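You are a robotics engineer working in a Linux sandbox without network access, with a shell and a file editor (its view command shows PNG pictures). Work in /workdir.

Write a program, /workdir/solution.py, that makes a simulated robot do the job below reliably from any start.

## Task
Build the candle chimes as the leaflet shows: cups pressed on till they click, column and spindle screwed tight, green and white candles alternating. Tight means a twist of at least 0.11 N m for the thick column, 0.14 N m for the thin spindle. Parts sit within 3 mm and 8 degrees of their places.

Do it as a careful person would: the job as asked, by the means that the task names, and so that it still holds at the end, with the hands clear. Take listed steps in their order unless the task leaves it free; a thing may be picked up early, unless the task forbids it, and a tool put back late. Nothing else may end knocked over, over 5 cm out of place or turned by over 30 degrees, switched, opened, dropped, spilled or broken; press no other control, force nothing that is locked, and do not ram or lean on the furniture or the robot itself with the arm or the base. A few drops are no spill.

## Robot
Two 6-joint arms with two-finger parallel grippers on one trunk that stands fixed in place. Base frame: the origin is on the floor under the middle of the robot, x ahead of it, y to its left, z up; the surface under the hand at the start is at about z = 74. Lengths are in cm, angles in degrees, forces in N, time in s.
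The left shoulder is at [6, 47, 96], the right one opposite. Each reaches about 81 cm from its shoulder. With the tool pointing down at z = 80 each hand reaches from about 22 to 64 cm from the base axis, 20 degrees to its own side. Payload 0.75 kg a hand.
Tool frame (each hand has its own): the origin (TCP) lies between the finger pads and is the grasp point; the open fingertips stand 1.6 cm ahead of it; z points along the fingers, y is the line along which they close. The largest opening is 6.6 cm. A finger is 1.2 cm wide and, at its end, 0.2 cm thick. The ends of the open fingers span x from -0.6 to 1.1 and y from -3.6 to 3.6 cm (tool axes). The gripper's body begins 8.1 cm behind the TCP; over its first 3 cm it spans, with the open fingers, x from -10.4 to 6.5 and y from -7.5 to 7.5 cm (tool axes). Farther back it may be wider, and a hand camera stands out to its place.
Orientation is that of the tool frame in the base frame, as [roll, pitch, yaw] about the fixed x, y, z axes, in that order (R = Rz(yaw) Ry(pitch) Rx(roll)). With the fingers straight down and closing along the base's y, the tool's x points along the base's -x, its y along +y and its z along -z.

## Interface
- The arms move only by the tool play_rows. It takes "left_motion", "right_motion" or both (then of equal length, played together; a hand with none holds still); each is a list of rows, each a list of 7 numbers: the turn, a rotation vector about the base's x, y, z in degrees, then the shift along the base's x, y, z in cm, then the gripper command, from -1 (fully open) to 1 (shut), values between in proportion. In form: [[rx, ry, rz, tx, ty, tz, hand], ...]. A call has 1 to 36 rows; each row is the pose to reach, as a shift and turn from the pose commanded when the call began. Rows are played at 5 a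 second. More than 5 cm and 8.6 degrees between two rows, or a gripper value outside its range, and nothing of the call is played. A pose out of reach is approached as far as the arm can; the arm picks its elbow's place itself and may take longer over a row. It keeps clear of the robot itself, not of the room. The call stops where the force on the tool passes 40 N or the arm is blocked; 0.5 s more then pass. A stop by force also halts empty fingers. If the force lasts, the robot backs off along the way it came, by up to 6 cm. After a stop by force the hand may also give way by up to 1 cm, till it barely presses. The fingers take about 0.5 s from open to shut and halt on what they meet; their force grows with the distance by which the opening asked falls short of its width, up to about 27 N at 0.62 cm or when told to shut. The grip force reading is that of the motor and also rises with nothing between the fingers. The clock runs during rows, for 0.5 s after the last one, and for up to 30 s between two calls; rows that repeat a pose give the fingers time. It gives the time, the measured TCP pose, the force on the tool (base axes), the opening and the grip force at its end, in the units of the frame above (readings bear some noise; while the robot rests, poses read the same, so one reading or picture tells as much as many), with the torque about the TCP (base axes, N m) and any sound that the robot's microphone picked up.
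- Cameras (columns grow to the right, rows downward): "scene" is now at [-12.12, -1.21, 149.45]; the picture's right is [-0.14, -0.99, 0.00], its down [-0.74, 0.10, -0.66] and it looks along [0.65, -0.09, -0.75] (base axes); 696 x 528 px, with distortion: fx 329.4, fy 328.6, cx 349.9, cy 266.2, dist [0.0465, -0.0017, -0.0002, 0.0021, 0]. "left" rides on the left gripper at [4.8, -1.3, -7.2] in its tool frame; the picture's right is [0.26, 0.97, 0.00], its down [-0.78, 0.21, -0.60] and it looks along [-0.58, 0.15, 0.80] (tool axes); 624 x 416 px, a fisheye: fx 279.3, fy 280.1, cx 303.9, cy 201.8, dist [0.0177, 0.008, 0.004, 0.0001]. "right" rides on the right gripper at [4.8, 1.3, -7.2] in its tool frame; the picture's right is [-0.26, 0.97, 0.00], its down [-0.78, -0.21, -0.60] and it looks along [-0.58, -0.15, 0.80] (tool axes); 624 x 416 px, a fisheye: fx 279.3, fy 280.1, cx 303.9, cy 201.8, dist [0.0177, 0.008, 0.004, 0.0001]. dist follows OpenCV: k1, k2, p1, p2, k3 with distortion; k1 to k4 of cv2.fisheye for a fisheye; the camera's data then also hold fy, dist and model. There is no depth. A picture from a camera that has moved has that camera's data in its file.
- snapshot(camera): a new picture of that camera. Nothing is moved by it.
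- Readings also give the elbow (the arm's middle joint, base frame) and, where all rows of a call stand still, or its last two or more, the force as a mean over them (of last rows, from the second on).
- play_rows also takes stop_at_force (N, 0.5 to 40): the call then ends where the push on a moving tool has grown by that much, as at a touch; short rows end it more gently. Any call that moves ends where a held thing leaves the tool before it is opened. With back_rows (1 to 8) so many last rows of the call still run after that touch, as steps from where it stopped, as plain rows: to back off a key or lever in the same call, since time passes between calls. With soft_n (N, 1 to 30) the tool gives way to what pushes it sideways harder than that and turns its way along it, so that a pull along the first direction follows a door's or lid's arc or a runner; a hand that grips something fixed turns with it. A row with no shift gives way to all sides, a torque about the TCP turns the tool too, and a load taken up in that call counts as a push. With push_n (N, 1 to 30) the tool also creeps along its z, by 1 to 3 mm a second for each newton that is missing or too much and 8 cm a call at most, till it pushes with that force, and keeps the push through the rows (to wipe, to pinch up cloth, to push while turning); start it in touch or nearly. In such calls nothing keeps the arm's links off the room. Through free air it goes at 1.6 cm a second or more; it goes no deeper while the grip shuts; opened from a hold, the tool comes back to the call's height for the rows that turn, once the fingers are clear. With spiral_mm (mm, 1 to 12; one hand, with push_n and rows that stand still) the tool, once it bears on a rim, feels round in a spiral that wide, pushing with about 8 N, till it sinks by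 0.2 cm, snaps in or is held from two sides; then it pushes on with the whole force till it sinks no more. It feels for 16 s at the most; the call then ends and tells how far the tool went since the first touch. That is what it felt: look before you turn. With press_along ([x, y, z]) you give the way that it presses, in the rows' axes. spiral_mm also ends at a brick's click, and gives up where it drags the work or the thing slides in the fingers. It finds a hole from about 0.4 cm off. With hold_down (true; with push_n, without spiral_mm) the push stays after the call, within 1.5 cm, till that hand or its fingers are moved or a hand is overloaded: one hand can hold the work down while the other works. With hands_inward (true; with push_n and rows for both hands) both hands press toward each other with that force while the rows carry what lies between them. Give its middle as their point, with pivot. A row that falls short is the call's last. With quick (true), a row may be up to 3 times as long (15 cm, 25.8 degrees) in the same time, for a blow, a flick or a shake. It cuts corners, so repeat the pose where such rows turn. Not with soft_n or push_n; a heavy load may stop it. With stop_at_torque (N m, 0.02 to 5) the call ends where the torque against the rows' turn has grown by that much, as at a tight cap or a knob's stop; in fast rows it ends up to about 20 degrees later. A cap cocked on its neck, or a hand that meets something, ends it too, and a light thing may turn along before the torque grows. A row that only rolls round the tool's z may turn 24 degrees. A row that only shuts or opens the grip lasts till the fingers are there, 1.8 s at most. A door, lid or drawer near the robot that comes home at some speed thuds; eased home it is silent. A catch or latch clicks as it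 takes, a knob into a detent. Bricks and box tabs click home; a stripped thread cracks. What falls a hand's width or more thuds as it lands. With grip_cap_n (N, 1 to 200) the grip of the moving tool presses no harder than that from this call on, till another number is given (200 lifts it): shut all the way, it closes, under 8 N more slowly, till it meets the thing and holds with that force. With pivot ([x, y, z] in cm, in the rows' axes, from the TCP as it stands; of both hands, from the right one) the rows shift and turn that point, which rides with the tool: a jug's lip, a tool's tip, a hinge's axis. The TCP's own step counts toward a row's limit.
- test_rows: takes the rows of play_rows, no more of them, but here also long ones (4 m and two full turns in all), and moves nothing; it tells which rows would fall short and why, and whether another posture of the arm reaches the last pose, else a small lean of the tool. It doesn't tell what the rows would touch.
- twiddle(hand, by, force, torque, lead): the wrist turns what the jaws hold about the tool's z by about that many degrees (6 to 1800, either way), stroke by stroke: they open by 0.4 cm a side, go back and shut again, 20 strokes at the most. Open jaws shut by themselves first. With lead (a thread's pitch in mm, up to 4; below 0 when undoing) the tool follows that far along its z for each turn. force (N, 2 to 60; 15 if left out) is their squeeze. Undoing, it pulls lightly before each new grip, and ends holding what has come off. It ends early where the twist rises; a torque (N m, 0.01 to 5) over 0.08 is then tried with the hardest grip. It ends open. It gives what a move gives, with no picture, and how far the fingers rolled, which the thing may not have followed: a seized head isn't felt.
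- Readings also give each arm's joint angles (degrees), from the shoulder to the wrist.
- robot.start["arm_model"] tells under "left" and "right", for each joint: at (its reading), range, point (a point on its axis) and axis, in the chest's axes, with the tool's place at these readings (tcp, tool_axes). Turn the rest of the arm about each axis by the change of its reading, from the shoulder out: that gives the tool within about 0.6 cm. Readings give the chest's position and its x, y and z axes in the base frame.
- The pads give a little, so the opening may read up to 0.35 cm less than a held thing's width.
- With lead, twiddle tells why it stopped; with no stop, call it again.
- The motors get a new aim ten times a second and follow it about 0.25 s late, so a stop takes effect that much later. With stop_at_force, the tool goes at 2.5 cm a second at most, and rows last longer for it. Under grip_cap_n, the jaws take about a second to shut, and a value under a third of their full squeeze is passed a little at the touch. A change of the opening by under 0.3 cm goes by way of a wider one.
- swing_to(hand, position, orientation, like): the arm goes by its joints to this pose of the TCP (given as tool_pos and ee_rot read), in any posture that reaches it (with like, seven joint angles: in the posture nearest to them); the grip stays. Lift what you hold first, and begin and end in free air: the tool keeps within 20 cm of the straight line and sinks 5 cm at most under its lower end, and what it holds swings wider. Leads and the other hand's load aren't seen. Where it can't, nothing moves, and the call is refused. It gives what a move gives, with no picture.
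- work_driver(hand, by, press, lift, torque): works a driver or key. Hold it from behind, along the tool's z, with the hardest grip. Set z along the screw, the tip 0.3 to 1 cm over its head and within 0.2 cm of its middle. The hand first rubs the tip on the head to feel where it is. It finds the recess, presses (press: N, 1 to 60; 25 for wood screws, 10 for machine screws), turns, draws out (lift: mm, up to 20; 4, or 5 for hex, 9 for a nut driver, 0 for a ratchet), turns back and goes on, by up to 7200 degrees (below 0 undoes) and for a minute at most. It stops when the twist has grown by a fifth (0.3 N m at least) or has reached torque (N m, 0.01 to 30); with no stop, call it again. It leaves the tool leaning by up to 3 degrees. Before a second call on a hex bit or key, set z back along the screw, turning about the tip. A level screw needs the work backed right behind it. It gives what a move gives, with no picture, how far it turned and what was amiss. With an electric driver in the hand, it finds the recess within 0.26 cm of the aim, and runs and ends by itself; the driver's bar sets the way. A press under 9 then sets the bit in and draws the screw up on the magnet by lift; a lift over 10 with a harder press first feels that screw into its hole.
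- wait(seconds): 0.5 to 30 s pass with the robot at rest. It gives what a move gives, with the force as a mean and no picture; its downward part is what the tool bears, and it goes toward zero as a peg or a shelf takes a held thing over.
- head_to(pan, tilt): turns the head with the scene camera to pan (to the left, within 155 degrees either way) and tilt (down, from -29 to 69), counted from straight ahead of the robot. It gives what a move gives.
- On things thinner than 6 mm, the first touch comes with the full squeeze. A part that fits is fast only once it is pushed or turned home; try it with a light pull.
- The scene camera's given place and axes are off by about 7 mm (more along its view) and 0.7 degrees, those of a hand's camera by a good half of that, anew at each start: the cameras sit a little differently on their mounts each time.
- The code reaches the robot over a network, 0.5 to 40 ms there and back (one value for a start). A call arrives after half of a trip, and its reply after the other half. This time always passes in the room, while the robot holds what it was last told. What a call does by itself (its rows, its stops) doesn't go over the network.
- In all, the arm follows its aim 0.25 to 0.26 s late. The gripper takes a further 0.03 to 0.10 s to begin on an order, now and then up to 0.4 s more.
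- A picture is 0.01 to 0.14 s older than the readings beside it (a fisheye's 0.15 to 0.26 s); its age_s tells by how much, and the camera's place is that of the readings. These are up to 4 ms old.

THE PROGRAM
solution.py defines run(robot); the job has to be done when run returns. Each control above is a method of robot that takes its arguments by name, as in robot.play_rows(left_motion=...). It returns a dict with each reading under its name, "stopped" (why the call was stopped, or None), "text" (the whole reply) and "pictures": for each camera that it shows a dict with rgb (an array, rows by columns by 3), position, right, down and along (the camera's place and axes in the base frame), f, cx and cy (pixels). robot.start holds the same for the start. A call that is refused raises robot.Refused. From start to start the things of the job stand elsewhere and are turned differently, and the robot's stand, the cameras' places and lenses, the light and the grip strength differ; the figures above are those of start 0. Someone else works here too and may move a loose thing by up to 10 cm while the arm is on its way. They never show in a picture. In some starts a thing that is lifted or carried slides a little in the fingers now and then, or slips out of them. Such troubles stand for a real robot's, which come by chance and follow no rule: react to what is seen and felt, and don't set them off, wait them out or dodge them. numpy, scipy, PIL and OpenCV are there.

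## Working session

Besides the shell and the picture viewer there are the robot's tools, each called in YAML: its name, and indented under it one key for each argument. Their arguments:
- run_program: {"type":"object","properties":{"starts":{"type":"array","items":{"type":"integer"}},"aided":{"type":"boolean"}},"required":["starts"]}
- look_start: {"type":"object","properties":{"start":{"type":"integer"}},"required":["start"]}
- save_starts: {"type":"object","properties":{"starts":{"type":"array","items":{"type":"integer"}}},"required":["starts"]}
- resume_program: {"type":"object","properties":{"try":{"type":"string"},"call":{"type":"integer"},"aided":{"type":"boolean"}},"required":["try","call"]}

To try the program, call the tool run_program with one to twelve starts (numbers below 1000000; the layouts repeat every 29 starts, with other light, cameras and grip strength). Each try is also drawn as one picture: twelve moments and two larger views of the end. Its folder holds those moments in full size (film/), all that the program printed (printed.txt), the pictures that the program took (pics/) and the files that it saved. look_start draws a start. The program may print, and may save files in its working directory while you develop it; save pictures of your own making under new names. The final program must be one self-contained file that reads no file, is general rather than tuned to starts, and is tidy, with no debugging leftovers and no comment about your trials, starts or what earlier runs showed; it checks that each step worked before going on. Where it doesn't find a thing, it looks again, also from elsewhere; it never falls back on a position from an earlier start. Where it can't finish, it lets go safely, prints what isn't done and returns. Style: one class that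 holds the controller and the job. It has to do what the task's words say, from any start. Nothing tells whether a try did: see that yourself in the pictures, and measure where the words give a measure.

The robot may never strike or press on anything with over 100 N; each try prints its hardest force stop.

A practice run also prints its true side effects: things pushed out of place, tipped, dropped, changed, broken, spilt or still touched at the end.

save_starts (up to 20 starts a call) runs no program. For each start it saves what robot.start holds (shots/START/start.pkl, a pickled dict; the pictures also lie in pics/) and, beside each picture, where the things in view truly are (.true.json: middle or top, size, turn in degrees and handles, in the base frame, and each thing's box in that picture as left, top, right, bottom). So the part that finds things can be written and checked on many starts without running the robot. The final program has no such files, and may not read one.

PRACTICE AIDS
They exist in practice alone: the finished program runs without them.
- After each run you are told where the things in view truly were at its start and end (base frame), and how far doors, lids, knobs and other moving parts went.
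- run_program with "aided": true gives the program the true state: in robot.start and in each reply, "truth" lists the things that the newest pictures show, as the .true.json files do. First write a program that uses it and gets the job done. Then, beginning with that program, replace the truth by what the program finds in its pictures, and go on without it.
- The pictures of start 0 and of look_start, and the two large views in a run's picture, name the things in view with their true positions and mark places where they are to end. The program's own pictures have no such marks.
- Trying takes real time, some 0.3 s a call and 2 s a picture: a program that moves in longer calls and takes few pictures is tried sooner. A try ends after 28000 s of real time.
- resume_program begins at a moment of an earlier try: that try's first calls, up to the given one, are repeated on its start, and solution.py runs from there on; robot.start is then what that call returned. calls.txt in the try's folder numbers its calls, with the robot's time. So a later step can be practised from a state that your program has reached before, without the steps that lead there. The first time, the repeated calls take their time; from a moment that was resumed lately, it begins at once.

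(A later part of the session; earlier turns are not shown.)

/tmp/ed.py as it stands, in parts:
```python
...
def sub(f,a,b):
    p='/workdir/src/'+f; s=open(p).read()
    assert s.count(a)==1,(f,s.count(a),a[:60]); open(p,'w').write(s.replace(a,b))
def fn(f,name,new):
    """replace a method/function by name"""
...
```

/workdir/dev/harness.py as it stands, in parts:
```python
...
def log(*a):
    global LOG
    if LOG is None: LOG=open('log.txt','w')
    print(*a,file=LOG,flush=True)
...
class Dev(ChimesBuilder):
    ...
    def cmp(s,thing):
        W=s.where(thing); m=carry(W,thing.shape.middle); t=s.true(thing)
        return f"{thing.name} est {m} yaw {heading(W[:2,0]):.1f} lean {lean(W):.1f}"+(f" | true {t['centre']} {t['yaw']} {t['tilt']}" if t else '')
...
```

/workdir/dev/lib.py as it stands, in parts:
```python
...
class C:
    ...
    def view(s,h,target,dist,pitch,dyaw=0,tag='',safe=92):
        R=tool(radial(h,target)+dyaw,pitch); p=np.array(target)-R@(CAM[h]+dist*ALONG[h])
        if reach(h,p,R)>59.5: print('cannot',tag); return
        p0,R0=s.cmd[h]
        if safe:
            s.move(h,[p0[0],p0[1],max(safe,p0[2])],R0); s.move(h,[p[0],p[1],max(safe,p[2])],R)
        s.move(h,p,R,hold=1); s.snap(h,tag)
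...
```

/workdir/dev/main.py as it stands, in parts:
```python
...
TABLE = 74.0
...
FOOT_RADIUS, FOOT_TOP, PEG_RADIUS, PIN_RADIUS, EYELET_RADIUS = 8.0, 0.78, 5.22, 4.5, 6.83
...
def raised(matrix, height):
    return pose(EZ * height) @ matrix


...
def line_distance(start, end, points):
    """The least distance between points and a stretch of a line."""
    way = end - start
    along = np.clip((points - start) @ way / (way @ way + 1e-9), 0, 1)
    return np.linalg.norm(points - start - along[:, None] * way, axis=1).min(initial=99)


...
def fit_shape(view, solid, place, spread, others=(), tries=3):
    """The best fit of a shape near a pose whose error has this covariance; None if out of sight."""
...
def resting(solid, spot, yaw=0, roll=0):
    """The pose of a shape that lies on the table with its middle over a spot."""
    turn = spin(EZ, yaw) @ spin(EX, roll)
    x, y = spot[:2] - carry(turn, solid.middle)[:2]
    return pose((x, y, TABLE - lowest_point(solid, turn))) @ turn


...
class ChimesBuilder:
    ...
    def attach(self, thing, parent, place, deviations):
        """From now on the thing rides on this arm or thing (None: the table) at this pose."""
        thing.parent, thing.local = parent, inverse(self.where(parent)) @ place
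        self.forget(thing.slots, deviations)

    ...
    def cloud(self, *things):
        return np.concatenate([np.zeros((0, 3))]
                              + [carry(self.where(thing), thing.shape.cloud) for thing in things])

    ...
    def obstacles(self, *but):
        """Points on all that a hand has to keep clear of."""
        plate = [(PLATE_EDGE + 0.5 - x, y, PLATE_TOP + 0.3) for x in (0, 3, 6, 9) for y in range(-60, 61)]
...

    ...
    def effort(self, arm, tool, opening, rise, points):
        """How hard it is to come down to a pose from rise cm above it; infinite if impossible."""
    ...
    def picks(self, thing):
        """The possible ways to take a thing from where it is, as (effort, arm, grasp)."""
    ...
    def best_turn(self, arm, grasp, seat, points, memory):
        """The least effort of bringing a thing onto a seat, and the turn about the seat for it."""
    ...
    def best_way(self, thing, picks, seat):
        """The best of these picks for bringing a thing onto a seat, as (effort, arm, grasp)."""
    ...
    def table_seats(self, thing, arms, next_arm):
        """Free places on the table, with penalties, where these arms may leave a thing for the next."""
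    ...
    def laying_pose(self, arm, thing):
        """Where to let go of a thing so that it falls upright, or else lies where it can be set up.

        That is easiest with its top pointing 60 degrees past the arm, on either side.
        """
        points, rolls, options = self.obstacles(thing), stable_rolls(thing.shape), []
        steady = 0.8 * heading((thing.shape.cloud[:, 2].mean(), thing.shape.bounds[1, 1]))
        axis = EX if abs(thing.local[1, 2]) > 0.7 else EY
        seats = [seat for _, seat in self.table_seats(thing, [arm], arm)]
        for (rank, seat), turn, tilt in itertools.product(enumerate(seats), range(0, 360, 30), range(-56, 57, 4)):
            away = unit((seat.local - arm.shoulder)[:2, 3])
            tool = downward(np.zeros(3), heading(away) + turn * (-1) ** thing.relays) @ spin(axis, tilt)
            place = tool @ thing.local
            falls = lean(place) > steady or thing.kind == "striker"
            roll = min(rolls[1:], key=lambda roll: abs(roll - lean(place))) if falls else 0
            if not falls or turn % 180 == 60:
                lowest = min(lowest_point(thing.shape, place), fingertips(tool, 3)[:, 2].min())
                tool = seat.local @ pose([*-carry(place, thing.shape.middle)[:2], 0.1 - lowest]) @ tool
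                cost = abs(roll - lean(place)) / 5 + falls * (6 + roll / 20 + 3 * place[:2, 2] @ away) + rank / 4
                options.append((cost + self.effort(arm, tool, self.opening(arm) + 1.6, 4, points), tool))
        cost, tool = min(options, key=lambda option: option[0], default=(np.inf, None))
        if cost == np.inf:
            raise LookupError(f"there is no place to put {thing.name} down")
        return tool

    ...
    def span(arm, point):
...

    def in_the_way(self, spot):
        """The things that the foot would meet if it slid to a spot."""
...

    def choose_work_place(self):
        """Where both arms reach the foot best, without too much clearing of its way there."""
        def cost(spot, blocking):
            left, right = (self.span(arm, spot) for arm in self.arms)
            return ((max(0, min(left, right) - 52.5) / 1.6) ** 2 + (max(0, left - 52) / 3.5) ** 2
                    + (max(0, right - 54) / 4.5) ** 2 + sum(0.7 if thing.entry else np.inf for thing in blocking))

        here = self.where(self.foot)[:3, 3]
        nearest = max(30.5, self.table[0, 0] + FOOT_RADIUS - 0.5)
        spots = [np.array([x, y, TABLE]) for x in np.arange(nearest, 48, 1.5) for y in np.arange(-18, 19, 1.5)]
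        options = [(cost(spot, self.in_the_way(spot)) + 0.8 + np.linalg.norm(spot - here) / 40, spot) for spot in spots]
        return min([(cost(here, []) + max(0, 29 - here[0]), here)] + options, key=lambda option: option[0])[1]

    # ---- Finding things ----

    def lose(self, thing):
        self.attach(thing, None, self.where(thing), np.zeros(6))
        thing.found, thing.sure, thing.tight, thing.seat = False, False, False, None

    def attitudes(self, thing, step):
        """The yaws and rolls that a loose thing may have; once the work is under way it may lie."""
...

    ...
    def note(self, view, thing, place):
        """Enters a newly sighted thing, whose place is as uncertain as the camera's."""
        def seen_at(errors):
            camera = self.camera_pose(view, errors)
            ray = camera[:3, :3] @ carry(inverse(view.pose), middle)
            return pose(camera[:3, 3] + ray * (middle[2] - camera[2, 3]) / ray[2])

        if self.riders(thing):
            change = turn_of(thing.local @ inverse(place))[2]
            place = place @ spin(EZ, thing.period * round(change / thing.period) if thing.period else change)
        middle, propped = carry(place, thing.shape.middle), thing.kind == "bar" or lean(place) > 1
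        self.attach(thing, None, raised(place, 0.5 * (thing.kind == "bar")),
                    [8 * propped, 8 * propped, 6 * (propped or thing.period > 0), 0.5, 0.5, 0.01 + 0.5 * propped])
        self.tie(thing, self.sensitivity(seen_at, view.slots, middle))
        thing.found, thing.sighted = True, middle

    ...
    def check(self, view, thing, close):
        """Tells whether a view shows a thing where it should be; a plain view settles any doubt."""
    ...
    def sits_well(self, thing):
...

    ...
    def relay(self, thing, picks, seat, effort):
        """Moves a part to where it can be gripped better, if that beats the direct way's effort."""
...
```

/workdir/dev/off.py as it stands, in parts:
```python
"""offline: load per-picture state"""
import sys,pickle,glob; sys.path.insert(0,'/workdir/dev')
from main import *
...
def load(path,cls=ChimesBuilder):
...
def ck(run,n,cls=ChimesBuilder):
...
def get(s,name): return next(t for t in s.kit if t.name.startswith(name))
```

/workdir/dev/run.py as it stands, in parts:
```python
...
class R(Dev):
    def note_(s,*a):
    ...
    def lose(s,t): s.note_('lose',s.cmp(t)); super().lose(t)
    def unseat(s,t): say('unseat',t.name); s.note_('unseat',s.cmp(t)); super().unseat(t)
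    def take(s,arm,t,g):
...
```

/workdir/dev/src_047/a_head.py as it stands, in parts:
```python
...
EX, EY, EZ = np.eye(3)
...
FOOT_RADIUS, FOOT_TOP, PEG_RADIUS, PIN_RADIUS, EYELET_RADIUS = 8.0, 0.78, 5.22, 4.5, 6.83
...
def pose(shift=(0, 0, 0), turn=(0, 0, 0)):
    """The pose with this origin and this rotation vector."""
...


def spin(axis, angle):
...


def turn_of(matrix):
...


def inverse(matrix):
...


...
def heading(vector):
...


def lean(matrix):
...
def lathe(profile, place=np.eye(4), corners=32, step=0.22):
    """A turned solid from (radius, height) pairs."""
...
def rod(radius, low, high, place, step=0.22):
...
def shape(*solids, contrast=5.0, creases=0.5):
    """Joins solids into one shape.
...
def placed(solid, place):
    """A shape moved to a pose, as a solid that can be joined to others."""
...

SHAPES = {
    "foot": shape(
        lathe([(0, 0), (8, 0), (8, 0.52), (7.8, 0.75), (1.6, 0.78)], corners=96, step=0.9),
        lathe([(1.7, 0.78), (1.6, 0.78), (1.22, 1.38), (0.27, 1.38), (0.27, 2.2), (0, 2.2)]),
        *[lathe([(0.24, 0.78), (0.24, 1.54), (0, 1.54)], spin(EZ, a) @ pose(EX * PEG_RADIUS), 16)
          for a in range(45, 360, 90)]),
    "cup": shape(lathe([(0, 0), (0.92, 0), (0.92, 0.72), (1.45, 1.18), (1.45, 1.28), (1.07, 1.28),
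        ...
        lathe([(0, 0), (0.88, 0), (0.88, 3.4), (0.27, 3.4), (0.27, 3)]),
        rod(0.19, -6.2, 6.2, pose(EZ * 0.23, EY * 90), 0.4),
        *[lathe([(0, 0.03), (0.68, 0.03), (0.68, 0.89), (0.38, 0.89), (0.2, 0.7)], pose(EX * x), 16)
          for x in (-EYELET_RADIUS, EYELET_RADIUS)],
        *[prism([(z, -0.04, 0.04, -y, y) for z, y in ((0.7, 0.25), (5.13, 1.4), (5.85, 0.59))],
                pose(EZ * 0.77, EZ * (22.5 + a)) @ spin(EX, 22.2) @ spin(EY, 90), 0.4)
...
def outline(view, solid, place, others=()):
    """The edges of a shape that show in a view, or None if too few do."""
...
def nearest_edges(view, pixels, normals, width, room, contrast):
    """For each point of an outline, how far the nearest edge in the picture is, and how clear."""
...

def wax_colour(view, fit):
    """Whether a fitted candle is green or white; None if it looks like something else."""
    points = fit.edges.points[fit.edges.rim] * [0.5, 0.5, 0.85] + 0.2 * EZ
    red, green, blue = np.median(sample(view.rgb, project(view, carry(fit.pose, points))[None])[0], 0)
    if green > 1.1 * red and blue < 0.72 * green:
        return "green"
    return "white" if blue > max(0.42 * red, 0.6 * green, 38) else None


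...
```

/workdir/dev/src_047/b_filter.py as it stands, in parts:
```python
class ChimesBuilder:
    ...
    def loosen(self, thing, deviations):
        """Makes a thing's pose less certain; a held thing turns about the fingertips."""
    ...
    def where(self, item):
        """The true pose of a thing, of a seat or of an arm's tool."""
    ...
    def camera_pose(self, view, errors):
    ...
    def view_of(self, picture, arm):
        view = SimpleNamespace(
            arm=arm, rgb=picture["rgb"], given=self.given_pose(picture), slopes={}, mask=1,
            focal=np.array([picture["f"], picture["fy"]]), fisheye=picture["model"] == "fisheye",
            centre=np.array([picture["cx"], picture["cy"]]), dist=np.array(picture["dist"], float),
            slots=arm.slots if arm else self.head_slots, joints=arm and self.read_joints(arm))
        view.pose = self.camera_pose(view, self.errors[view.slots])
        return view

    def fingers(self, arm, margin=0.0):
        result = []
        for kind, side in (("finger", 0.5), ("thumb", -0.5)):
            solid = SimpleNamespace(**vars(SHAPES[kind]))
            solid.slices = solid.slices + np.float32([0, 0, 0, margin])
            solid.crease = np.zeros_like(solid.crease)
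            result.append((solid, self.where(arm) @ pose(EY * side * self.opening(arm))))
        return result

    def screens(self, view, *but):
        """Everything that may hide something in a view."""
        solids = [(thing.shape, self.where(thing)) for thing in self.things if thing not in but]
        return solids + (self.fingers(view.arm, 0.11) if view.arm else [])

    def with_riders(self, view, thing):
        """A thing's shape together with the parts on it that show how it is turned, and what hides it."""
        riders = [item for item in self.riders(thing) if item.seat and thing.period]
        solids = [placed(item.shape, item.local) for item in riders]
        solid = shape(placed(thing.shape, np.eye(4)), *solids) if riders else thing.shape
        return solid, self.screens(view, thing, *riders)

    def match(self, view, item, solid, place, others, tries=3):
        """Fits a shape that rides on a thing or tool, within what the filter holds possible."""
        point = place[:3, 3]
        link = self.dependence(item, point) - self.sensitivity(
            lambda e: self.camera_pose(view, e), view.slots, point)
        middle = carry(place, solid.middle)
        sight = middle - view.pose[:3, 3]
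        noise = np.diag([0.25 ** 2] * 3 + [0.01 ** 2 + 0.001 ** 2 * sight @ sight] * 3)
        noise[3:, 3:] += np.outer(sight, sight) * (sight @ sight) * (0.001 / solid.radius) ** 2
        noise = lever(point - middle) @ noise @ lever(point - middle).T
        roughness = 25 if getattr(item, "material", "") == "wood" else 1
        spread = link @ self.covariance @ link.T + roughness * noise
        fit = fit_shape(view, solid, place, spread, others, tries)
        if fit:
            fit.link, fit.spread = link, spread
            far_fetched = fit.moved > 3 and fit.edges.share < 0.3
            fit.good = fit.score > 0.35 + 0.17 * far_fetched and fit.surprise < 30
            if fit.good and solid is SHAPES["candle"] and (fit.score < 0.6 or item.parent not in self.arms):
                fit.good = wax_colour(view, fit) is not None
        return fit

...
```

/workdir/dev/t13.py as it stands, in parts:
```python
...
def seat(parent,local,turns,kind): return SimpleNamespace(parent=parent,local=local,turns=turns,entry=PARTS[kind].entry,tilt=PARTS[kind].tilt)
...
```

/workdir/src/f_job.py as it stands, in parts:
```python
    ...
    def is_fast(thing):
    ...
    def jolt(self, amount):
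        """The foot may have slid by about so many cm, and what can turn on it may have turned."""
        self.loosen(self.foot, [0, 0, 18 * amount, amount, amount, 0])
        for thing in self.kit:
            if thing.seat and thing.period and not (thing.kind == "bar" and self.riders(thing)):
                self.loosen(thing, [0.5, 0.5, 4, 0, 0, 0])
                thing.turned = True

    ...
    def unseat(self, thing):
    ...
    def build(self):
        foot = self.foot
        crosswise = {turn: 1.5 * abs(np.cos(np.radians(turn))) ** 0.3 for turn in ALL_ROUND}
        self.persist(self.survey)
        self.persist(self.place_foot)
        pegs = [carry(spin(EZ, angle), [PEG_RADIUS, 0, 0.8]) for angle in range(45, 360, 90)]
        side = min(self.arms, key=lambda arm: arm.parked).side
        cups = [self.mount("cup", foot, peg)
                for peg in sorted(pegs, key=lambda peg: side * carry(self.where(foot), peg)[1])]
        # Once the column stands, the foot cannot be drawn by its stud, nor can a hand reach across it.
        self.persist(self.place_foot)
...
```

View /workdir/m.png

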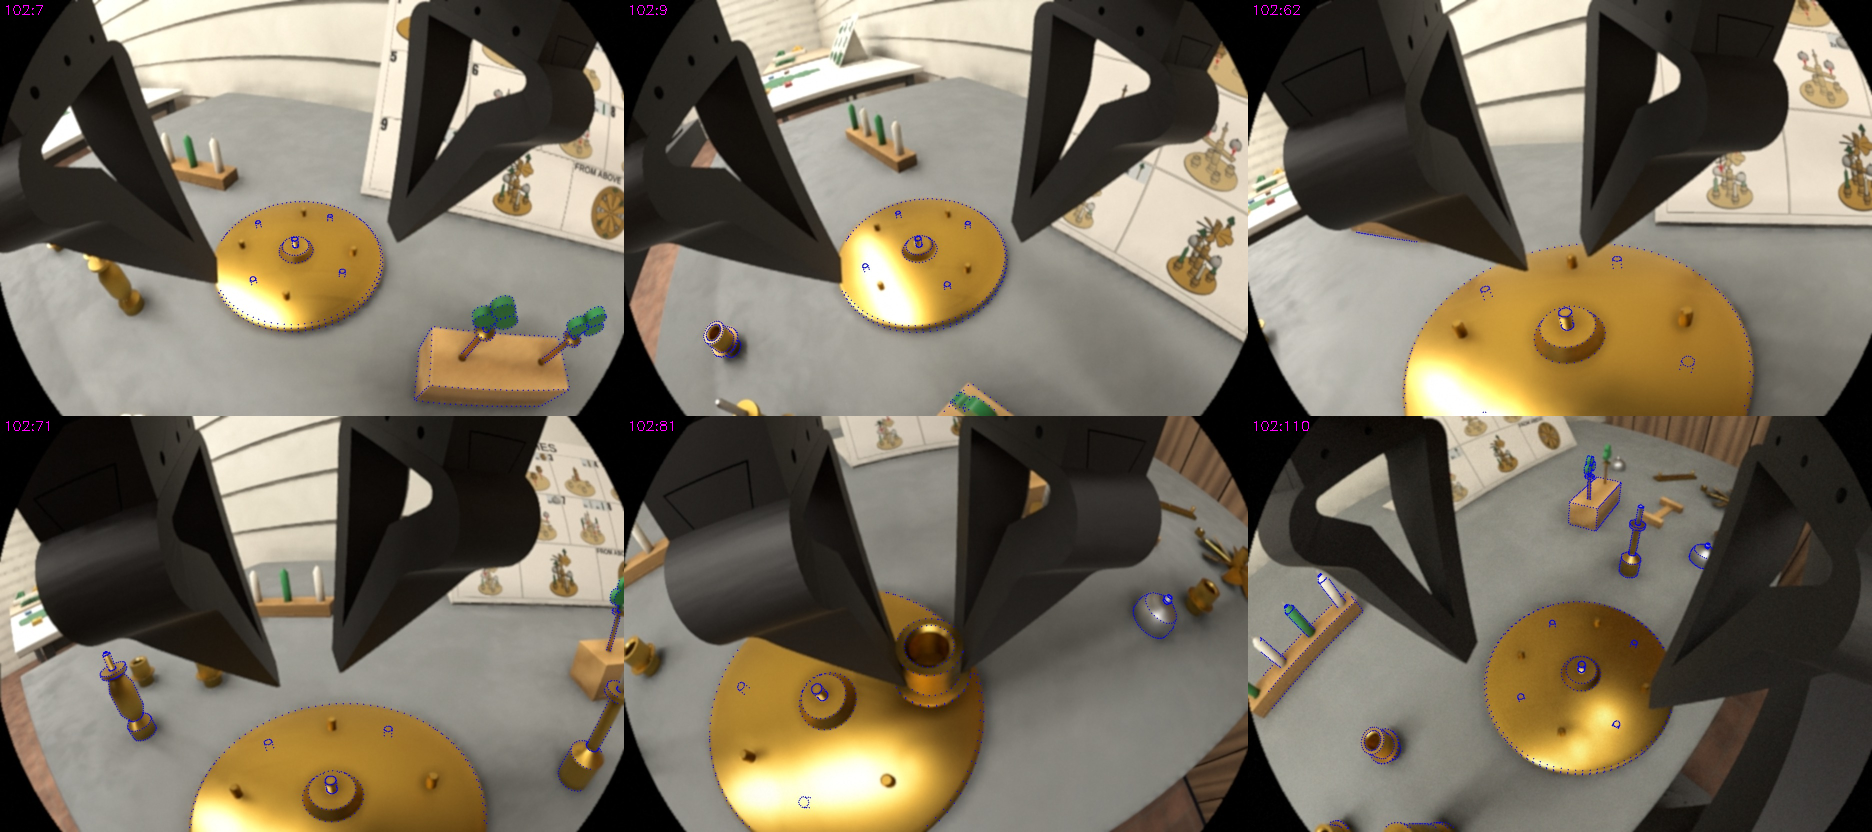

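```bash
cd /workdir/dev; export OMP_NUM_THREADS=1; cat > /tmp/e.py <<'E'
import sys; sys.path.insert(0,'/workdir/dev')
from ed import *
sub('a_head.py','''SHAPES = {
    "foot": shape(''','''PEGS = [lathe([(0.24, 0.78), (0.24, 1.54), (0, 1.54)], spin(EZ, angle) @ pose(EX * PEG_RADIUS), 16)
        for angle in range(45, 360, 90)]
YOKE = [rod(0.19, -6.2, 6.2, pose(EZ * 0.23, EY * 90), 0.4),
        *[lathe([(0, 0.03), (0.68, 0.03), (0.68, 0.89), (0.38, 0.89), (0.2, 0.7)], pose(EX * x), 16)
          for x in (-EYELET_RADIUS, EYELET_RADIUS)]]
# The small features that alone show how a large part is turned.
MARKS = {"foot": shape(*PEGS), "wheel": shape(*YOKE)}
SHAPES = {
    "foot": shape(''')
sub('a_head.py','''        *[lathe([(0.24, 0.78), (0.24, 1.54), (0, 1.54)], spin(EZ, a) @ pose(EX * PEG_RADIUS), 16)
          for a in range(45, 360, 90)]),''','''        *PEGS),''')
sub('a_head.py','''        rod(0.19, -6.2, 6.2, pose(EZ * 0.23, EY * 90), 0.4),
        *[lathe([(0, 0.03), (0.68, 0.03), (0.68, 0.89), (0.38, 0.89), (0.2, 0.7)], pose(EX * x), 16)
          for x in (-EYELET_RADIUS, EYELET_RADIUS)],
        *[prism''','''        *YOKE,
        *[prism''')
sub('a_head.py','''def wax_colour(view, fit):''','''def evidence(view, solid, place, others):
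    """How much of a shape's outline lies on edges in the picture, without any fitting."""
    edges = outline(view, solid, place, others)
    if edges is None:
        return 0
    room = np.outer([-3, 3], np.ones(len(edges.pixels)))
    offset, clear = nearest_edges(view, edges.pixels, edges.normals, 1.5, room, solid.contrast)
    return edges.weights @ (clear * np.exp(-offset ** 2 / 4)) / (edges.weights.sum() + 8)


def wax_colour(view, fit):''')
fn('b_filter.py','with_riders','''    def with_riders(self, view, thing, solid=None):
        """A thing's shape together with the parts on it that show how it is turned, and what hides it."""
        solid = solid or thing.shape
        riders = [item for item in self.riders(thing) if item.seat and thing.period]
        if riders:
            solid = shape(placed(solid, np.eye(4)), *[placed(item.shape, item.local) for item in riders])
        return solid, self.screens(view, thing, *riders)
''')
E
python3 /tmp/e.py; sh build.sh; cat > t26.py <<'E'
from off import *
import re,random,time
kind=sys.argv[1]; random.seed(1); out=[]; T=[]
for run in sorted(glob.glob('/workdir/runs/04[158]_*')):
    c=[]
    for l in open(run+'/log.txt'):
        m=re.match(r'(\d+)\s+fit ok\s+sc (\S+) sur \S+ vis (\S+) d (\d+) .*?'+kind+r' 1 est .* yaw (\S+) lean.*true \[.*\] (\S+) ',l)
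        if m and int(m[4])<32: c.append((int(m[1]),float(m[6])))
    a=c[:14]; random.shuffle(a); random.shuffle(c)
    for n,yaw in a[:5]+c[:5]:
        s,v,tr=load(f'{run}/ov/{n:04d}.pkl'); t=get(s,kind)
        if not s.check(v,t,True): continue
        t0=time.time(); solid,oth=s.with_riders(v,t,MARKS[kind]); W=s.where(t); P=t.period
        if kind=='wheel': oth=oth+[(t.shape,W)]
        turns=np.arange(-P/2,P/2,1.5 if kind=='foot' else 45); E=np.array([evidence(v,solid,W@spin(EZ,a),oth) for a in turns]); T.append(time.time()-t0)
        err=(heading(W[:2,0])+turns-yaw+P/2)%P-P/2
        out.append((run[-3:],n,len(s.riders(t)),E[turns==0][0],E[abs(err)<7].max(initial=-1),E[abs(err)>=7].max(),err[turns==0][0]))
print(len(out),np.mean(T))
for rid in (0,1):
    o=np.array([x[3:] for x in out if (x[2]>0)==rid]); print('riders',rid,len(o),'now',np.percentile(o[abs(o[:,3])<7,0],[0,5,25,50]),'false',np.percentile(o[:,2],[50,75,95,100]),'gap',np.percentile(o[:,1]-o[:,2],[0,5,25,50]))
for x in out:
    if x[5]>x[3]-.02 or abs(x[6])>7: print(x[:3],np.array(x[3:]))
E
(python3 t26.py foot > /tmp/f.txt 2>&1 &) ; python3 t26.py wheel; sleep 100; cat /tmp/f.txt
```

```text
239 0.019218565529859215
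riders 0 196 now [0.   0.   0.52 0.62] false [0.12 0.14 0.2  0.38] gap [-0.25 -0.01  0.4   0.51]
riders 1 43 now [0.43 0.45 0.56 0.62] false [0.17 0.19 0.26 0.5 ] gap [-0.07  0.16  0.33  0.45]
('t44', 233, 0) [ 0.    0.    0.11 -0.67]
('t47', 320, 0) [0.   0.   0.07 0.77]
('t53', 199, 0) [0.   0.   0.02 0.27]
('t53', 197, 0) [0.   0.   0.01 0.28]
('t53', 98, 0) [0.   0.   0.01 0.25]
('t53', 197, 0) [0.   0.   0.01 0.28]
('t53', 98, 0) [0.   0.   0.01 0.25]
('t53', 199, 0) [0.   0.   0.02 0.27]
('t58', 297, 0) [0.   0.   0.25 0.06]
('t58', 297, 0) [0.   0.   0.25 0.06]
('101', 250, 0) [ 0.    0.    0.03 -1.11]
('101', 628, 1) [ 0.11  0.45  0.32 44.4 ]
('101', 612, 1) [ 0.14  0.06  0.14 44.35]
('101', 577, 1) [ 0.16  0.52  0.2  44.3 ]
('101', 708, 1) [ 0.13  0.5   0.26 44.85]
('105', 308, 0) [0.   0.   0.03 0.54]
('105', 302, 0) [0.   0.   0.07 0.54]
('t76', 323, 0) [0.   0.   0.03 0.43]
279 0.40450390436316047
riders 0 177 now [0.   0.14 0.25 0.31] false [0.08 0.1  0.15 0.21] gap [-0.05  0.08  0.17  0.24]
riders 1 102 now [0.   0.13 0.46 0.53] false [0.22 0.27 0.34 0.41] gap [-0.04  0.01  0.24  0.3 ]
('t42', 31, 0) [ 0.12  0.19  0.12 -0.51]
('t52', 138, 1) [ 0.    0.04  0.08 -0.65]
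('t53', 31, 0) [ 0.16  0.16  0.21 -0.01]
('t59', 25, 0) [ 0.   0.   0.  -0.7]
('t59', 25, 0) [ 0.   0.   0.  -0.7]
('t75', 112, 2) [0.   0.14 0.05 0.25]
('t80', 156, 3) [ 0.    0.    0.   -0.35]
('t70', 60, 0) [0.   0.   0.04 0.04]
('t70', 71, 0) [0.   0.25 0.09 0.42]
('t72', 87, 1) [ 0.14  0.19  0.13 -0.24]
('102', 62, 0) [  0.     0.33   0.06 -29.68]
('102', 11, 0) [  0.     0.23   0.12 -28.93]
('102', 64, 0) [  0.04   0.42   0.08 -30.02]
('102', 29, 0) [  0.     0.     0.   -29.58]
('102', 52, 0) [  0.01   0.26   0.1  -29.57]
('102', 153, 0) [  0.07   0.43   0.07 -44.56]
('102', 221, 0) [ 0.03  0.41  0.06 43.28]
('102', 144, 0) [  0.     0.37   0.06 -43.36]
('102', 188, 0) [ 0.01  0.41  0.06 43.25]
('102', 134, 0) [  0.03   0.47   0.06 -44.97]
('103', 534, 5) [0.39 0.39 0.39 0.67]
('103', 69, 0) [ 0.    0.    0.03 -0.36]
('106', 270, 5) [0.   0.   0.   0.57]
('107', 63, 0) [ 0.    0.    0.   -0.13]
('109', 64, 0) [ 0.    0.04  0.08 -1.12]
('t69', 551, 5) [0.28 0.3  0.33 0.37]
('t69', 418, 5) [0.   0.   0.   0.28]
```

```bash
cd /workdir/dev; export OMP_NUM_THREADS=1; cat > /tmp/e.py <<'E'
import sys; sys.path.insert(0,'/workdir/dev')
from ed import *
sub('a_head.py','''# The small features that alone show how a large part is turned.
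MARKS = {"foot": shape(*PEGS), "wheel": shape(*YOKE)}''','''# The small features that alone show how a large part is turned, and the turns that they tell apart.
MARKS = {"foot": (shape(*PEGS), np.arange(-45, 45, 1.5)), "wheel": (shape(*YOKE), (-45, 45, 90))}''')
sub('a_head.py','''def evidence(view, solid, place, others):''','''def evidence(view, solid, place, others, if_hidden=0):''')
sub('a_head.py','''    if edges is None:
        return 0
    room =''','''    if edges is None or edges.weights.sum() < 2:
        return if_hidden
    room =''')
sub('b_filter.py','fit.link, fit.spread = link, spread','fit.item, fit.link, fit.spread = item, link, spread')
sub('b_filter.py','''            view.pose = self.camera_pose(view, self.errors[view.slots])
        return fit
''','''            view.pose = self.camera_pose(view, self.errors[view.slots])
            if getattr(fit.item, "kind", None) in MARKS:
                self.orient(view, fit.item)
        return fit

    def orient(self, view, thing):
        """Turns a fitted thing about its axis if its marks plainly show somewhere else."""
        (marks, turns), place = MARKS[thing.kind], self.where(thing)
        solid, others = self.with_riders(view, thing, marks)
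        others.append((thing.shape, place))
        now = evidence(view, solid, place, others, if_hidden=1)
        if now < 0.2:
            best, turn = max((evidence(view, solid, place @ spin(EZ, turn), others), turn) for turn in turns)
            if best > 2 * now + 0.16:
                thing.local = thing.local @ spin(EZ, turn)
                self.loosen(thing, [0, 0, 2, 0, 0, 0])
''')
sub('f_job.py','''                self.loosen(thing, [0.5, 0.5, 4, 0, 0, 0])''','''                play = 0.5 if self.is_fast(thing) else 2
                self.loosen(thing, [play, play, 4, 0, 0, 0])''')
s=open('/workdir/dev/run.py').read()
s=s.replace("    def unseat(s,t)","    def orient(s,v,t):\n        b=t.local; super().orient(v,t)\n        if b is not t.local: s.note_('orient %.0f'%turn_of(inverse(b)@t.local)[2],s.cmp(t))\n    def unseat(s,t)")
open('/workdir/dev/run.py','w').write(s)
E
python3 /tmp/e.py; sh build.sh; cat > t27.py <<'E'
from off import *
for r,n,k in (('101',569,'wheel'),('101',573,'wheel'),('101',575,'wheel'),('102',7,'foot'),('102',9,'foot'),('102',62,'foot'),('102',71,'foot'),('102',81,'foot'),('102',110,'foot')):
    s,v,tr=load(f'/workdir/runs/048_start{r}/ov/{n:04d}.pkl'); t=get(s,k); print(r,n,s.check(v,t,True),'%.1f'%heading(s.where(t)[:2,0]),[x['yaw'] for x in tr if k in x['name']])
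import re
for r in ('76','101','105','106','108'):
    L=open(f'/workdir/runs/048_start{r}/log.txt').read()
    for n,name,tl in re.findall(r'(\d+) ## take \w+ (striker \d) tilt (\d+)',L):
        s=ck(f'048_start{r}',n); t=get(s,name); seat=s.seats[-1]; P=s.picks(t); e,a,g=s.best_way(t,P,seat); tn=s.best_turn(a,g,seat,s.obstacles(t),{})
        seat.turns={90:0,270:0}; e2,a2,g2=s.best_way(t,P,seat); 
        print(r,n,name,'span %.0f'%s.span(a,s.where(seat)[:3,3]),'free %.1f'%e,g.tilt,tn[1],'| aligned %.1f'%e2,g2 and (a2.name,g2.tilt,g2.width,round(s.best_turn(a2,g2,seat,s.obstacles(t),{})[0],1)))
E
python3 t27.py
```

```text
101 569 True -163.8 [17.0]
101 573 True -119.7 [17.0]
101 575 False -119.9 [17.0]
102 7 True 73.3 [-18.0]
102 9 True 71.3 [-18.0]
102 62 True 72.3 [-18.0]
102 71 True 71.9 [-19.0]
102 81 True 71.0 [-19.0]
102 110 True -18.6 [-19.0]
76 460 striker 2 span 60 free 3.5 20 210 | aligned 4.2 ('right', 40, 0.46, np.float64(1.2))
76 482 striker 1 span 48 free 0.9 20 270 | aligned 0.9 ('right', 20, 0.46, np.float64(0.1))
101 516 striker 1 span 63 free 3.8 30 225 | aligned 4.0 ('right', 40, 0.46, np.float64(1.0))
101 542 striker 2 span 52 free 0.8 20 270 | aligned 0.8 ('right', 20, 0.46, np.float64(0.1))
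105 440 striker 2 span 61 free 3.6 30 225 | aligned 4.6 ('right', 40, 0.46, np.float64(1.4))
105 464 striker 1 span 49 free 0.8 20 270 | aligned 0.8 ('right', 20, 0.46, np.float64(0.1))
106 542 striker 1 span 67 free 14.3 37 300 | aligned inf None
106 568 striker 2 span 59 free 4.1 31 90 | aligned 4.1 ('right', 31, 0.46, np.float64(0.2))
108 643 striker 2 span 60 free 3.7 30 15 | aligned 10.5 ('right', 20, 2.4, np.float64(0.6))
108 668 striker 1 span 46 free 0.9 20 270 | aligned 0.9 ('right', 20, 0.46, np.float64(0.2))
```

```bash
cd /workdir/dev; export OMP_NUM_THREADS=1; cat > /tmp/e.py <<'E'
import sys; sys.path.insert(0,'/workdir/dev')
from ed import *
sub('b_filter.py','if now < 0.2:','if now < 0.25:')
sub('b_filter.py','best > 2 * now + 0.16','best > 1.5 * now + 0.17')
sub('f_job.py','crosswise = {turn: 1.5 * abs','crosswise = {turn: 3.5 * abs')
E
python3 /tmp/e.py; sh build.sh; sh lg.sh 048_start108 86 118 '##|>>|misfit|cup 4 est' 170; echo; sh lg.sh 048_start100 126 137 '##|>>|misfit|cup 3 est' 170
```

```text
86 fit ok sc 0.85 sur 0.8 vis 1.00 d 13 [0.09 0.06 0. 0.01 0.01 0.05] cup 4 est [45.36 -16. 75.4 ] yaw 0.0 lean 0.0 | true [45.3, -16.3, 75.4] -120.0 0
88 ## taken 2.05 [0.3 -0.36 -0.01 -0.15 -0.12 -0.06] t=188
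90 fit ok sc 0.92 sur 2.5 vis 0.78 d 12 [0.73 0.39 -0. 0.04 -0.12 0.06] cup 4 est [45.58 -16. 77.99] yaw 0.1 lean 1.0 | true [45.6, -16.3, 78.0] -120.0 1
90 ## picked 2.05 [0.72 -1.06 -0.01 -0.08 -0.05 -0.09] t=189
90 ## lower cup 4 on foot 1 t=189
92 fit ok sc 0.75 sur 0.0 vis 0.78 d 12 [-0.28 -0.22 -0. 0.01 -0.02 -0.01] cup 4 est [33.91 -3.63 78.98] yaw 17.8 lean 0.5 | true [33.9, -3.8, 79.0] -103.0 1
92 misfit [0.29 2.78] lean 179 [2.0, 3.0, 3.6]
94 fit ok sc 0.70 sur 0.1 vis 0.77 d 12 [0.14 0.03 0. -0.01 0.01 -0.01] cup 4 est [33.74 -3.48 77.7 ] yaw 17.9 lean 0.2 | true [33.8, -3.7, 77.7] -102.0 1
94 misfit [0.14 1.5 ] lean 179 [1.7, 2.9, 5.4]
96 >> ['heard: snap']
96 ## lowered True [0.04 -0.05 0. ] F [-4.3, -7.9, 18.7] [57.56 44.9 75.54 0.07 60.01 -108.97] t=199
98 >> ['heard: pop']
99 ## SAY unseat cup 4
99 ## unseat cup 4 est [33.62 -3.55 76.2 ] yaw 62.6 lean 0.0 | true [33.7, -3.7, 76.3] -103.0 0 t=203
100 fit ok sc 0.58 sur 0.5 vis 1.00 d 15 [-0.05 -0.05 -0.05 0.03 0.02 0.1 ] cup 4 est [33.62 -3.54 76.25] yaw 62.5 lean 0.1 | true [33.7, -3.7, 76.3] -103.0 0
100 ## left [0.02 -0.02 0.05] cup 4 est [33.62 -3.54 76.25] yaw 62.5 lean 0.1 | true [33.7, -3.7, 76.3] -103.0 0 t=203
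100 ## take right cup 4 tilt 0 w 2.0 [57.29 44.55 75.82 1.1 59.83 -109.52] t=203
102 fit ok sc 0.60 sur 0.7 vis 1.00 d 16 [0.31 0.38 -0.02 0.03 -0.01 0.1 ] cup 4 est [33.65 -3.56 76.28] yaw 62.5 lean 0.4 | true [33.7, -3.7, 76.3] -103.0 0
104 fit ok sc 0.53 sur 0.3 vis 1.00 d 13 [-0.05 -0.08 -0. 0.03 -0.02 0.03] cup 4 est [33.65 -3.57 76.29] yaw 62.5 lean 0.3 | true [33.7, -3.7, 76.3] -103.0 0
106 ## taken 2.05 [0.11 -0.16 0.12 -0.07 -0.09 0. ] t=210
108 fit ok sc 0.79 sur 1.2 vis 0.76 d 12 [0.15 0.41 -0.01 -0.07 -0.06 0.04] cup 4 est [33.64 -3.69 78.78] yaw 62.6 lean 0.6 | true [33.7, -3.8, 78.8] -103.0 0
108 ## picked 2.05 [0.16 -0.59 0.12 -0.13 -0.03 -0.03] t=212
108 ## lower cup 4 on foot 1 t=212
110 fit ok sc 0.73 sur 0.0 vis 0.77 d 12 [0.01 -0.07 0. 0. -0.01 0.01] cup 4 est [33.7 -3.6 79.11] yaw 62.3 lean 0.2 | true [33.7, -3.8, 79.1] -103.0 1
110 misfit [0.11 2.91] lean 179 [1.7, 3.2, 4.3]
112 fit ok sc 0.72 sur 0.2 vis 0.77 d 12 [0.12 -0.1 0. 0.02 -0. 0.03] cup 4 est [33.62 -3.64 77.71] yaw 62.2 lean 0.1 | true [33.7, -3.8, 77.7] -103.0 1
112 misfit [0.09 1.51] lean 179 [1.5, 3.1, 4.3]
114 >> ['heard: snap']
114 ## lowered True [0.03 -0.08 -0.02] F [-11.8, -19.5, 14.2] [57.42 44.66 75.94 0.22 59.46 -109.09] t=220
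118 fit ok sc 0.55 sur 0.2 vis 1.00 d 15 [0.07 0.14 0.01 0.01 -0.02 0.01] cup 4 est [33.64 -3.56 76.2 ] yaw 62.7 lean 0.1 | true [33.7, -3.7, 76.2] -103.0 0
118 ## left [-0. -0. -0.] cup 4 est [33.64 -3.56 76.2 ] yaw 62.7 lean 0.1 | true [33.7, -3.7, 76.2] -103.0 0 t=224
118 ## take left cup 2 tilt 0 w 2.0 [44.86 20.36 125.18 4.49 33.83 -0.11] t=224

126 fit ok sc 0.62 sur 0.3 vis 0.81 d 12 [-0.25 0.23 -0. -0.04 -0.01 0.07] cup 3 est [29.38 5.06 79.26] yaw -29.1 lean 0.7 | true [29.1, 5.0, 79.2] 109.0 1
126 misfit [0.23 3.07] lean 179 [2.4, -3.5, 4.4]
128 fit ok sc 0.65 sur 0.0 vis 0.80 d 12 [-0.02 0.05 -0. -0. 0. 0. ] cup 3 est [29.39 5.2 77.65] yaw -29.2 lean 0.1 | true [29.1, 5.2, 77.6] 109.0 1
128 misfit [0.1 1.46] lean 179 [-0.3, 0.2, 3.8]
134 fit ok sc 0.72 sur 2.3 vis 0.81 d 11 [7.33 12.7 -0.01 -0.49 0.27 0.18] cup 3 est [29.47 5.11 76.38] yaw -29.1 lean 13.8 | true [29.2, 5.1, 76.4] 106.0 14
134 misfit [0.06 0.22] lean 166 [-4.1, 8.5, 14.7]
136 fit ok sc 0.70 sur 0.0 vis 0.81 d 11 [0.16 -0.08 0. 0. 0.01 0. ] cup 3 est [29.46 5.08 77.98] yaw -29.2 lean 13.6 | true [29.2, 5.0, 78.0] 106.0 14
136 misfit [0.12 1.83] lean 166 [-0.6, 0.6, -8.4]
136 ## SAY Trying again: cup 3 has not gone onto its seat.
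136 ## lower cup 3 on foot 1 t=265
```

```bash
cd /workdir; for w in 100 110 115 120; do echo $w $(awk -v w=$w 'length>w' dev/main.py | wc -l); done; awk 'length>110 {print FILENAME": "$0}' src/*.py; python3 -m pyflakes dev/main.py 2>&1 | head; sed -n 142,216p src/a_head.py
```

```text
100 103
110 14
115 3
120 1
src/a_head.py:         view.slopes[blur] = [cv2.Sobel(smooth, -1, x, 1 - x, scale=blur ** 0.7 / 8) * view.mask for x in (1, 0)]
src/a_head.py:                 white=ramp(red / around, 1.08, 1.3) * (1 - warm), steel=uneven * (1 - 2 * np.maximum(warm, leaf)))
src/d_plan.py:         return np.concatenate([plate, bases, self.cloud(*things), *(item.corners[0] for item in self.leaflets)])
src/d_plan.py:         for (rank, seat), turn, tilt in itertools.product(enumerate(seats), range(0, 360, 30), range(-56, 57, 4)):
src/d_plan.py:                 cost = abs(roll - lean(place)) / 5 + falls * (6 + roll / 20 + 3 * place[:2, 2] @ away) + rank / 4
src/d_plan.py:                 and line_distance(start, spot[:2], self.cloud(thing)[:, :2]) < FOOT_RADIUS + (1.5 if thing.entry else 0.7)]
src/d_plan.py:                     + (max(0, right - 54) / 4.5) ** 2 + sum(0.7 if thing.entry else np.inf for thing in blocking))
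src/d_plan.py:         spots = [np.array([x, y, TABLE]) for x in np.arange(nearest, 48, 1.5) for y in np.arange(-18, 19, 1.5)]
src/d_plan.py:         options = [(cost(spot, self.in_the_way(spot)) + 0.8 + np.linalg.norm(spot - here) / 40, spot) for spot in spots]
src/e_find.py:         fits = [fit_shape(view, thing.shape, raised(resting(thing.shape, spot, *attitude), FOOT_TOP), spread, others, 1)
src/e_find.py:                     [8 * propped, 8 * propped, 6 * (propped or thing.period > 0), 0.5, 0.5, 0.01 + 0.5 * propped])
src/f_job.py:             options = [(effort + sum(self.effort(arm, place @ grasp.pose, 2, 3, points) for place in places) / 3,
src/f_job.py:             if picks and effort > picks[0][0] + 3 and thing.relays < 7 and self.relay(thing, picks, seat, effort):
src/f_job.py:             if thing and thing.sure and not (self.is_fast(thing) or self.riders(thing) or self.sits_well(thing)):
python3.13: No module named pyflakes

def downward(point, yaw, tilt=0.0):
    """A tool pose with the fingers down, the camera facing yaw, and the fingers tilted that way."""
    return pose(point, EZ * yaw) @ spin(EY, 180 - tilt)


def hand_boxes(opening):
    """Boxes round both fingers together, and round the hand's body with a margin."""
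    levels = np.array([-5.4, -4.0, -2.4, -1.0, 0.0, 0.8, 1.6])
    low, high, _, back = (np.interp(levels[:-1], FINGER[:, 0], row) for row in FINGER.T[1:])
    levels[0] = FINGER[0, 0]
    fingers = np.stack([np.c_[low, -back - opening / 2, levels[:-1]],
                        np.c_[high, back + opening / 2, levels[1:]]], 1)
    return np.r_[fingers, BODY + [[-0.6], [0.6]]]


def corners_of(boxes):
    return np.array([corner for low, high in boxes for corner in itertools.product(*zip(low, high))])


BODY_CORNERS = corners_of(BODY)


def fingertips(tool, opening):
    return carry(tool, corners_of([[[-0.16, -opening / 2, 1.6], [0.83, opening / 2, 1.6]]]))


def box_distance(boxes, place, points):
    """The least distance between points and boxes that ride on a pose."""
    local = carry(inverse(place), points)
    local = local[((local > boxes[:, 0].min(0) - 4) & (local < boxes[:, 1].max(0) + 4)).all(1)]
    gaps = np.maximum(boxes[:, :1] - local, local - boxes[:, 1:]).clip(0)
    return np.sqrt(np.einsum("ijk,ijk->ij", gaps, gaps).min(initial=16))


def line_distance(start, end, points):
    """The least distance between points and a stretch of a line."""
    way = end - start
    along = np.clip((points - start) @ way / (way @ way + 1e-9), 0, 1)
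    return np.linalg.norm(points - start - along[:, None] * way, axis=1).min(initial=99)


def off_axis(place, points):
    """Leaves out the points of a pin that runs through a part at this pose."""
    return points[np.linalg.norm(carry(inverse(place), points)[:, :2], axis=1) > 0.65]


def link_poses(side, joints):
    """Poses of the six joints and of the tool from the shoulder; side is 1 for the right arm."""
    axes = (EZ * side, EY, EY, EZ * side, EY, EZ * side)
    links = (EZ * 0, EZ * 0, UPPER_ARM, EZ * 20, EZ * (FOREARM - 20), EZ * 10.5)
    poses = [np.eye(4)]
    for axis, link, angle in zip(axes, links, joints):
        poses.append(poses[-1] @ pose(link, axis * angle))
    return poses[1:] + [poses[-1] @ pose(EZ * (HAND - 10.5))]


def solve_joints(side, tool):
    """Joint angles, elbow up, for a tool pose from the shoulder; stretched if it is too far."""
    wrist = tool[:3, 3] - HAND * tool[:3, 2]
    span, upper = np.linalg.norm(wrist), np.linalg.norm(UPPER_ARM)
    slope = heading((wrist[2], np.hypot(*wrist[:2])))
    cosines = [(upper ** 2 + span ** 2 - FOREARM ** 2) / (2 * upper * span),
               (FOREARM ** 2 + span ** 2 - upper ** 2) / (2 * FOREARM * span)]
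    above, below = np.degrees(np.arccos(np.clip(cosines, -1, 1)))
    above += heading(UPPER_ARM[::-2])
    rest = spin(EY, -slope - below) @ spin(EZ, -heading(wrist)) @ tool
    return np.array([side * heading(wrist), slope - above, above + below,
                     side * heading(rest[:2, 2]), lean(rest),
                     side * heading((-rest[2, 0], rest[2, 1]))])


def weight_torques(joints):
    """Roughly what the arm's own weight puts on each joint, in N m."""
    _, shoulder, elbow, roll, wrist, _ = np.radians(joints)
```

```bash
cd /workdir/dev; export OMP_NUM_THREADS=1; cat > /tmp/e.py <<'E'
import sys; sys.path.insert(0,'/workdir/dev')
from ed import *
sub('a_head.py','''[cv2.Sobel(smooth, -1, x, 1 - x, scale=blur ** 0.7 / 8) * view.mask for x in (1, 0)]''','''[cv2.Sobel(smooth, -1, x, 1 - x, scale=blur ** 0.7 / 8) * view.mask
                             for x in (1, 0)]''')
sub('a_head.py','''(1 - warm), steel=uneven''','''(1 - warm),
                steel=uneven''')
sub('d_plan.py','''        return np.concatenate([plate, bases, self.cloud(*things), *(item.corners[0] for item in self.leaflets)])''','''        sheets = [leaflet.corners[0] for leaflet in self.leaflets]
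        return np.concatenate([plate, bases, self.cloud(*things), *sheets])''')
sub('d_plan.py','''        seats = [seat for _, seat in self.table_seats(thing, [arm], arm)]
        for (rank, seat), turn, tilt in itertools.product(enumerate(seats), range(0, 360, 30), range(-56, 57, 4)):''','''        seats = enumerate(seat for _, seat in self.table_seats(thing, [arm], arm))
        for (rank, seat), turn, tilt in itertools.product(seats, range(0, 360, 30), range(-56, 57, 4)):''')
sub('d_plan.py','''                cost = abs(roll - lean(place)) / 5 + falls * (6 + roll / 20 + 3 * place[:2, 2] @ away) + rank / 4
''','''                cost = abs(roll - lean(place)) / 5 + rank / 4
                cost += falls * (6 + roll / 20 + 3 * place[:2, 2] @ away)
''')
sub('d_plan.py','''                and line_distance(start, spot[:2], self.cloud(thing)[:, :2]) < FOOT_RADIUS + (1.5 if thing.entry else 0.7)]''','''                and line_distance(start, spot[:2], self.cloud(thing)[:, :2])
                < FOOT_RADIUS + (1.5 if thing.entry else 0.7)]''')
fn('d_plan.py','choose_work_place','''    def choose_work_place(self):
        """Where both arms reach the foot best, without too much clearing of its way there."""
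        def stretch(spot):
            left, right = (self.span(arm, spot) for arm in self.arms)
            return ((max(0, min(left, right) - 52.5) / 1.6) ** 2 + (max(0, left - 52) / 3.5) ** 2
                    + (max(0, right - 54) / 4.5) ** 2)

        def trouble(spot):
            clearing = sum(0.7 if thing.entry else np.inf for thing in self.in_the_way(spot))
            return 0.8 + clearing + np.linalg.norm(spot - here) / 40

        here = self.where(self.foot)[:3, 3]
        nearest = max(30.5, self.table[0, 0] + FOOT_RADIUS - 0.5)
        spots = [np.array([x, y, TABLE])
                 for x in np.arange(nearest, 48, 1.5) for y in np.arange(-18, 19, 1.5)]
        options = [(stretch(here) + max(0, 29 - here[0]), here)]
        options += [(stretch(spot) + trouble(spot), spot) for spot in spots]
        return min(options, key=lambda option: option[0])[1]
''')
sub('e_find.py','''        fits = [fit_shape(view, thing.shape, raised(resting(thing.shape, spot, *attitude), FOOT_TOP), spread, others, 1)
                for spot, attitude in itertools.product(spots, self.attitudes(thing, 24))]
''','''        places = [raised(resting(thing.shape, spot, *attitude), FOOT_TOP)
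                  for spot, attitude in itertools.product(spots, self.attitudes(thing, 24))]
        fits = [fit_shape(view, thing.shape, place, spread, others, 1) for place in places]
''')
sub('e_find.py','''        self.attach(thing, None, raised(place, 0.5 * (thing.kind == "bar")),
                    [8 * propped, 8 * propped, 6 * (propped or thing.period > 0), 0.5, 0.5, 0.01 + 0.5 * propped])
''','''        doubt = [8, 8, 6, 0.5, 0.5, 0.5] if propped else [0, 0, 6 * (thing.period > 0), 0.5, 0.5, 0.01]
        self.attach(thing, None, raised(place, 0.5 * (thing.kind == "bar")), doubt)
''')
sub('f_job.py','''            options = [(effort + sum(self.effort(arm, place @ grasp.pose, 2, 3, points) for place in places) / 3,
                        arm, grasp) for effort, arm, grasp in self.picks(foot)]''','''            options = [(sum(self.effort(arm, place @ grasp.pose, 2, 3, points) for place in places) / 3
                        + effort, arm, grasp) for effort, arm, grasp in self.picks(foot)]''')
sub('f_job.py','''            if picks and effort > picks[0][0] + 3 and thing.relays < 7 and self.relay(thing, picks, seat, effort):''','''            awkward = picks and effort > picks[0][0] + 3
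            if awkward and thing.relays < 7 and self.relay(thing, picks, seat, effort):''')
sub('f_job.py','''            if thing and thing.sure and not (self.is_fast(thing) or self.riders(thing) or self.sits_well(thing)):''','''            loose = thing and not (self.is_fast(thing) or self.riders(thing))
            if loose and thing.sure and not self.sits_well(thing):''')
E
python3 /tmp/e.py; sh build.sh; awk 'length>110' main.py | wc -l; python3 - <<'E'
import ast,re
src=open('/workdir/dev/main.py').read(); t=ast.parse(src)
names=[n.name for n in ast.walk(t) if isinstance(n,ast.FunctionDef)]+[x.id for n in t.body if isinstance(n,ast.Assign) for x in ast.walk(n.targets[0]) if isinstance(x,ast.Name)]
print([n for n in names if len(re.findall(r'\b'+n+r'\b',src))<2])
for f in ast.walk(t):
    if isinstance(f,ast.FunctionDef):
        st={x.id for x in ast.walk(f) if isinstance(x,ast.Name) and isinstance(x.ctx,ast.Store)}|{a.arg for a in f.args.args}; ld={x.id for x in ast.walk(f) if isinstance(x,ast.Name) and isinstance(x.ctx,ast.Load)}
        if st-ld-{'_'} and 'locals' not in ld: print(f.name,st-ld)
E
python3 mock.py 5 2>&1 | tail -2 | cut -c1-80; cp main.py ../solution.py; rm -rf /workdir/runs/0[0-3]*/ov/*.jpg
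```

```text
0
['run', '__init__']
The chimes are built.
5 57s sim 752 calls 509 {'park': 92, 'cross': 242, 'line': 104, 'settle': 69, 'g
```

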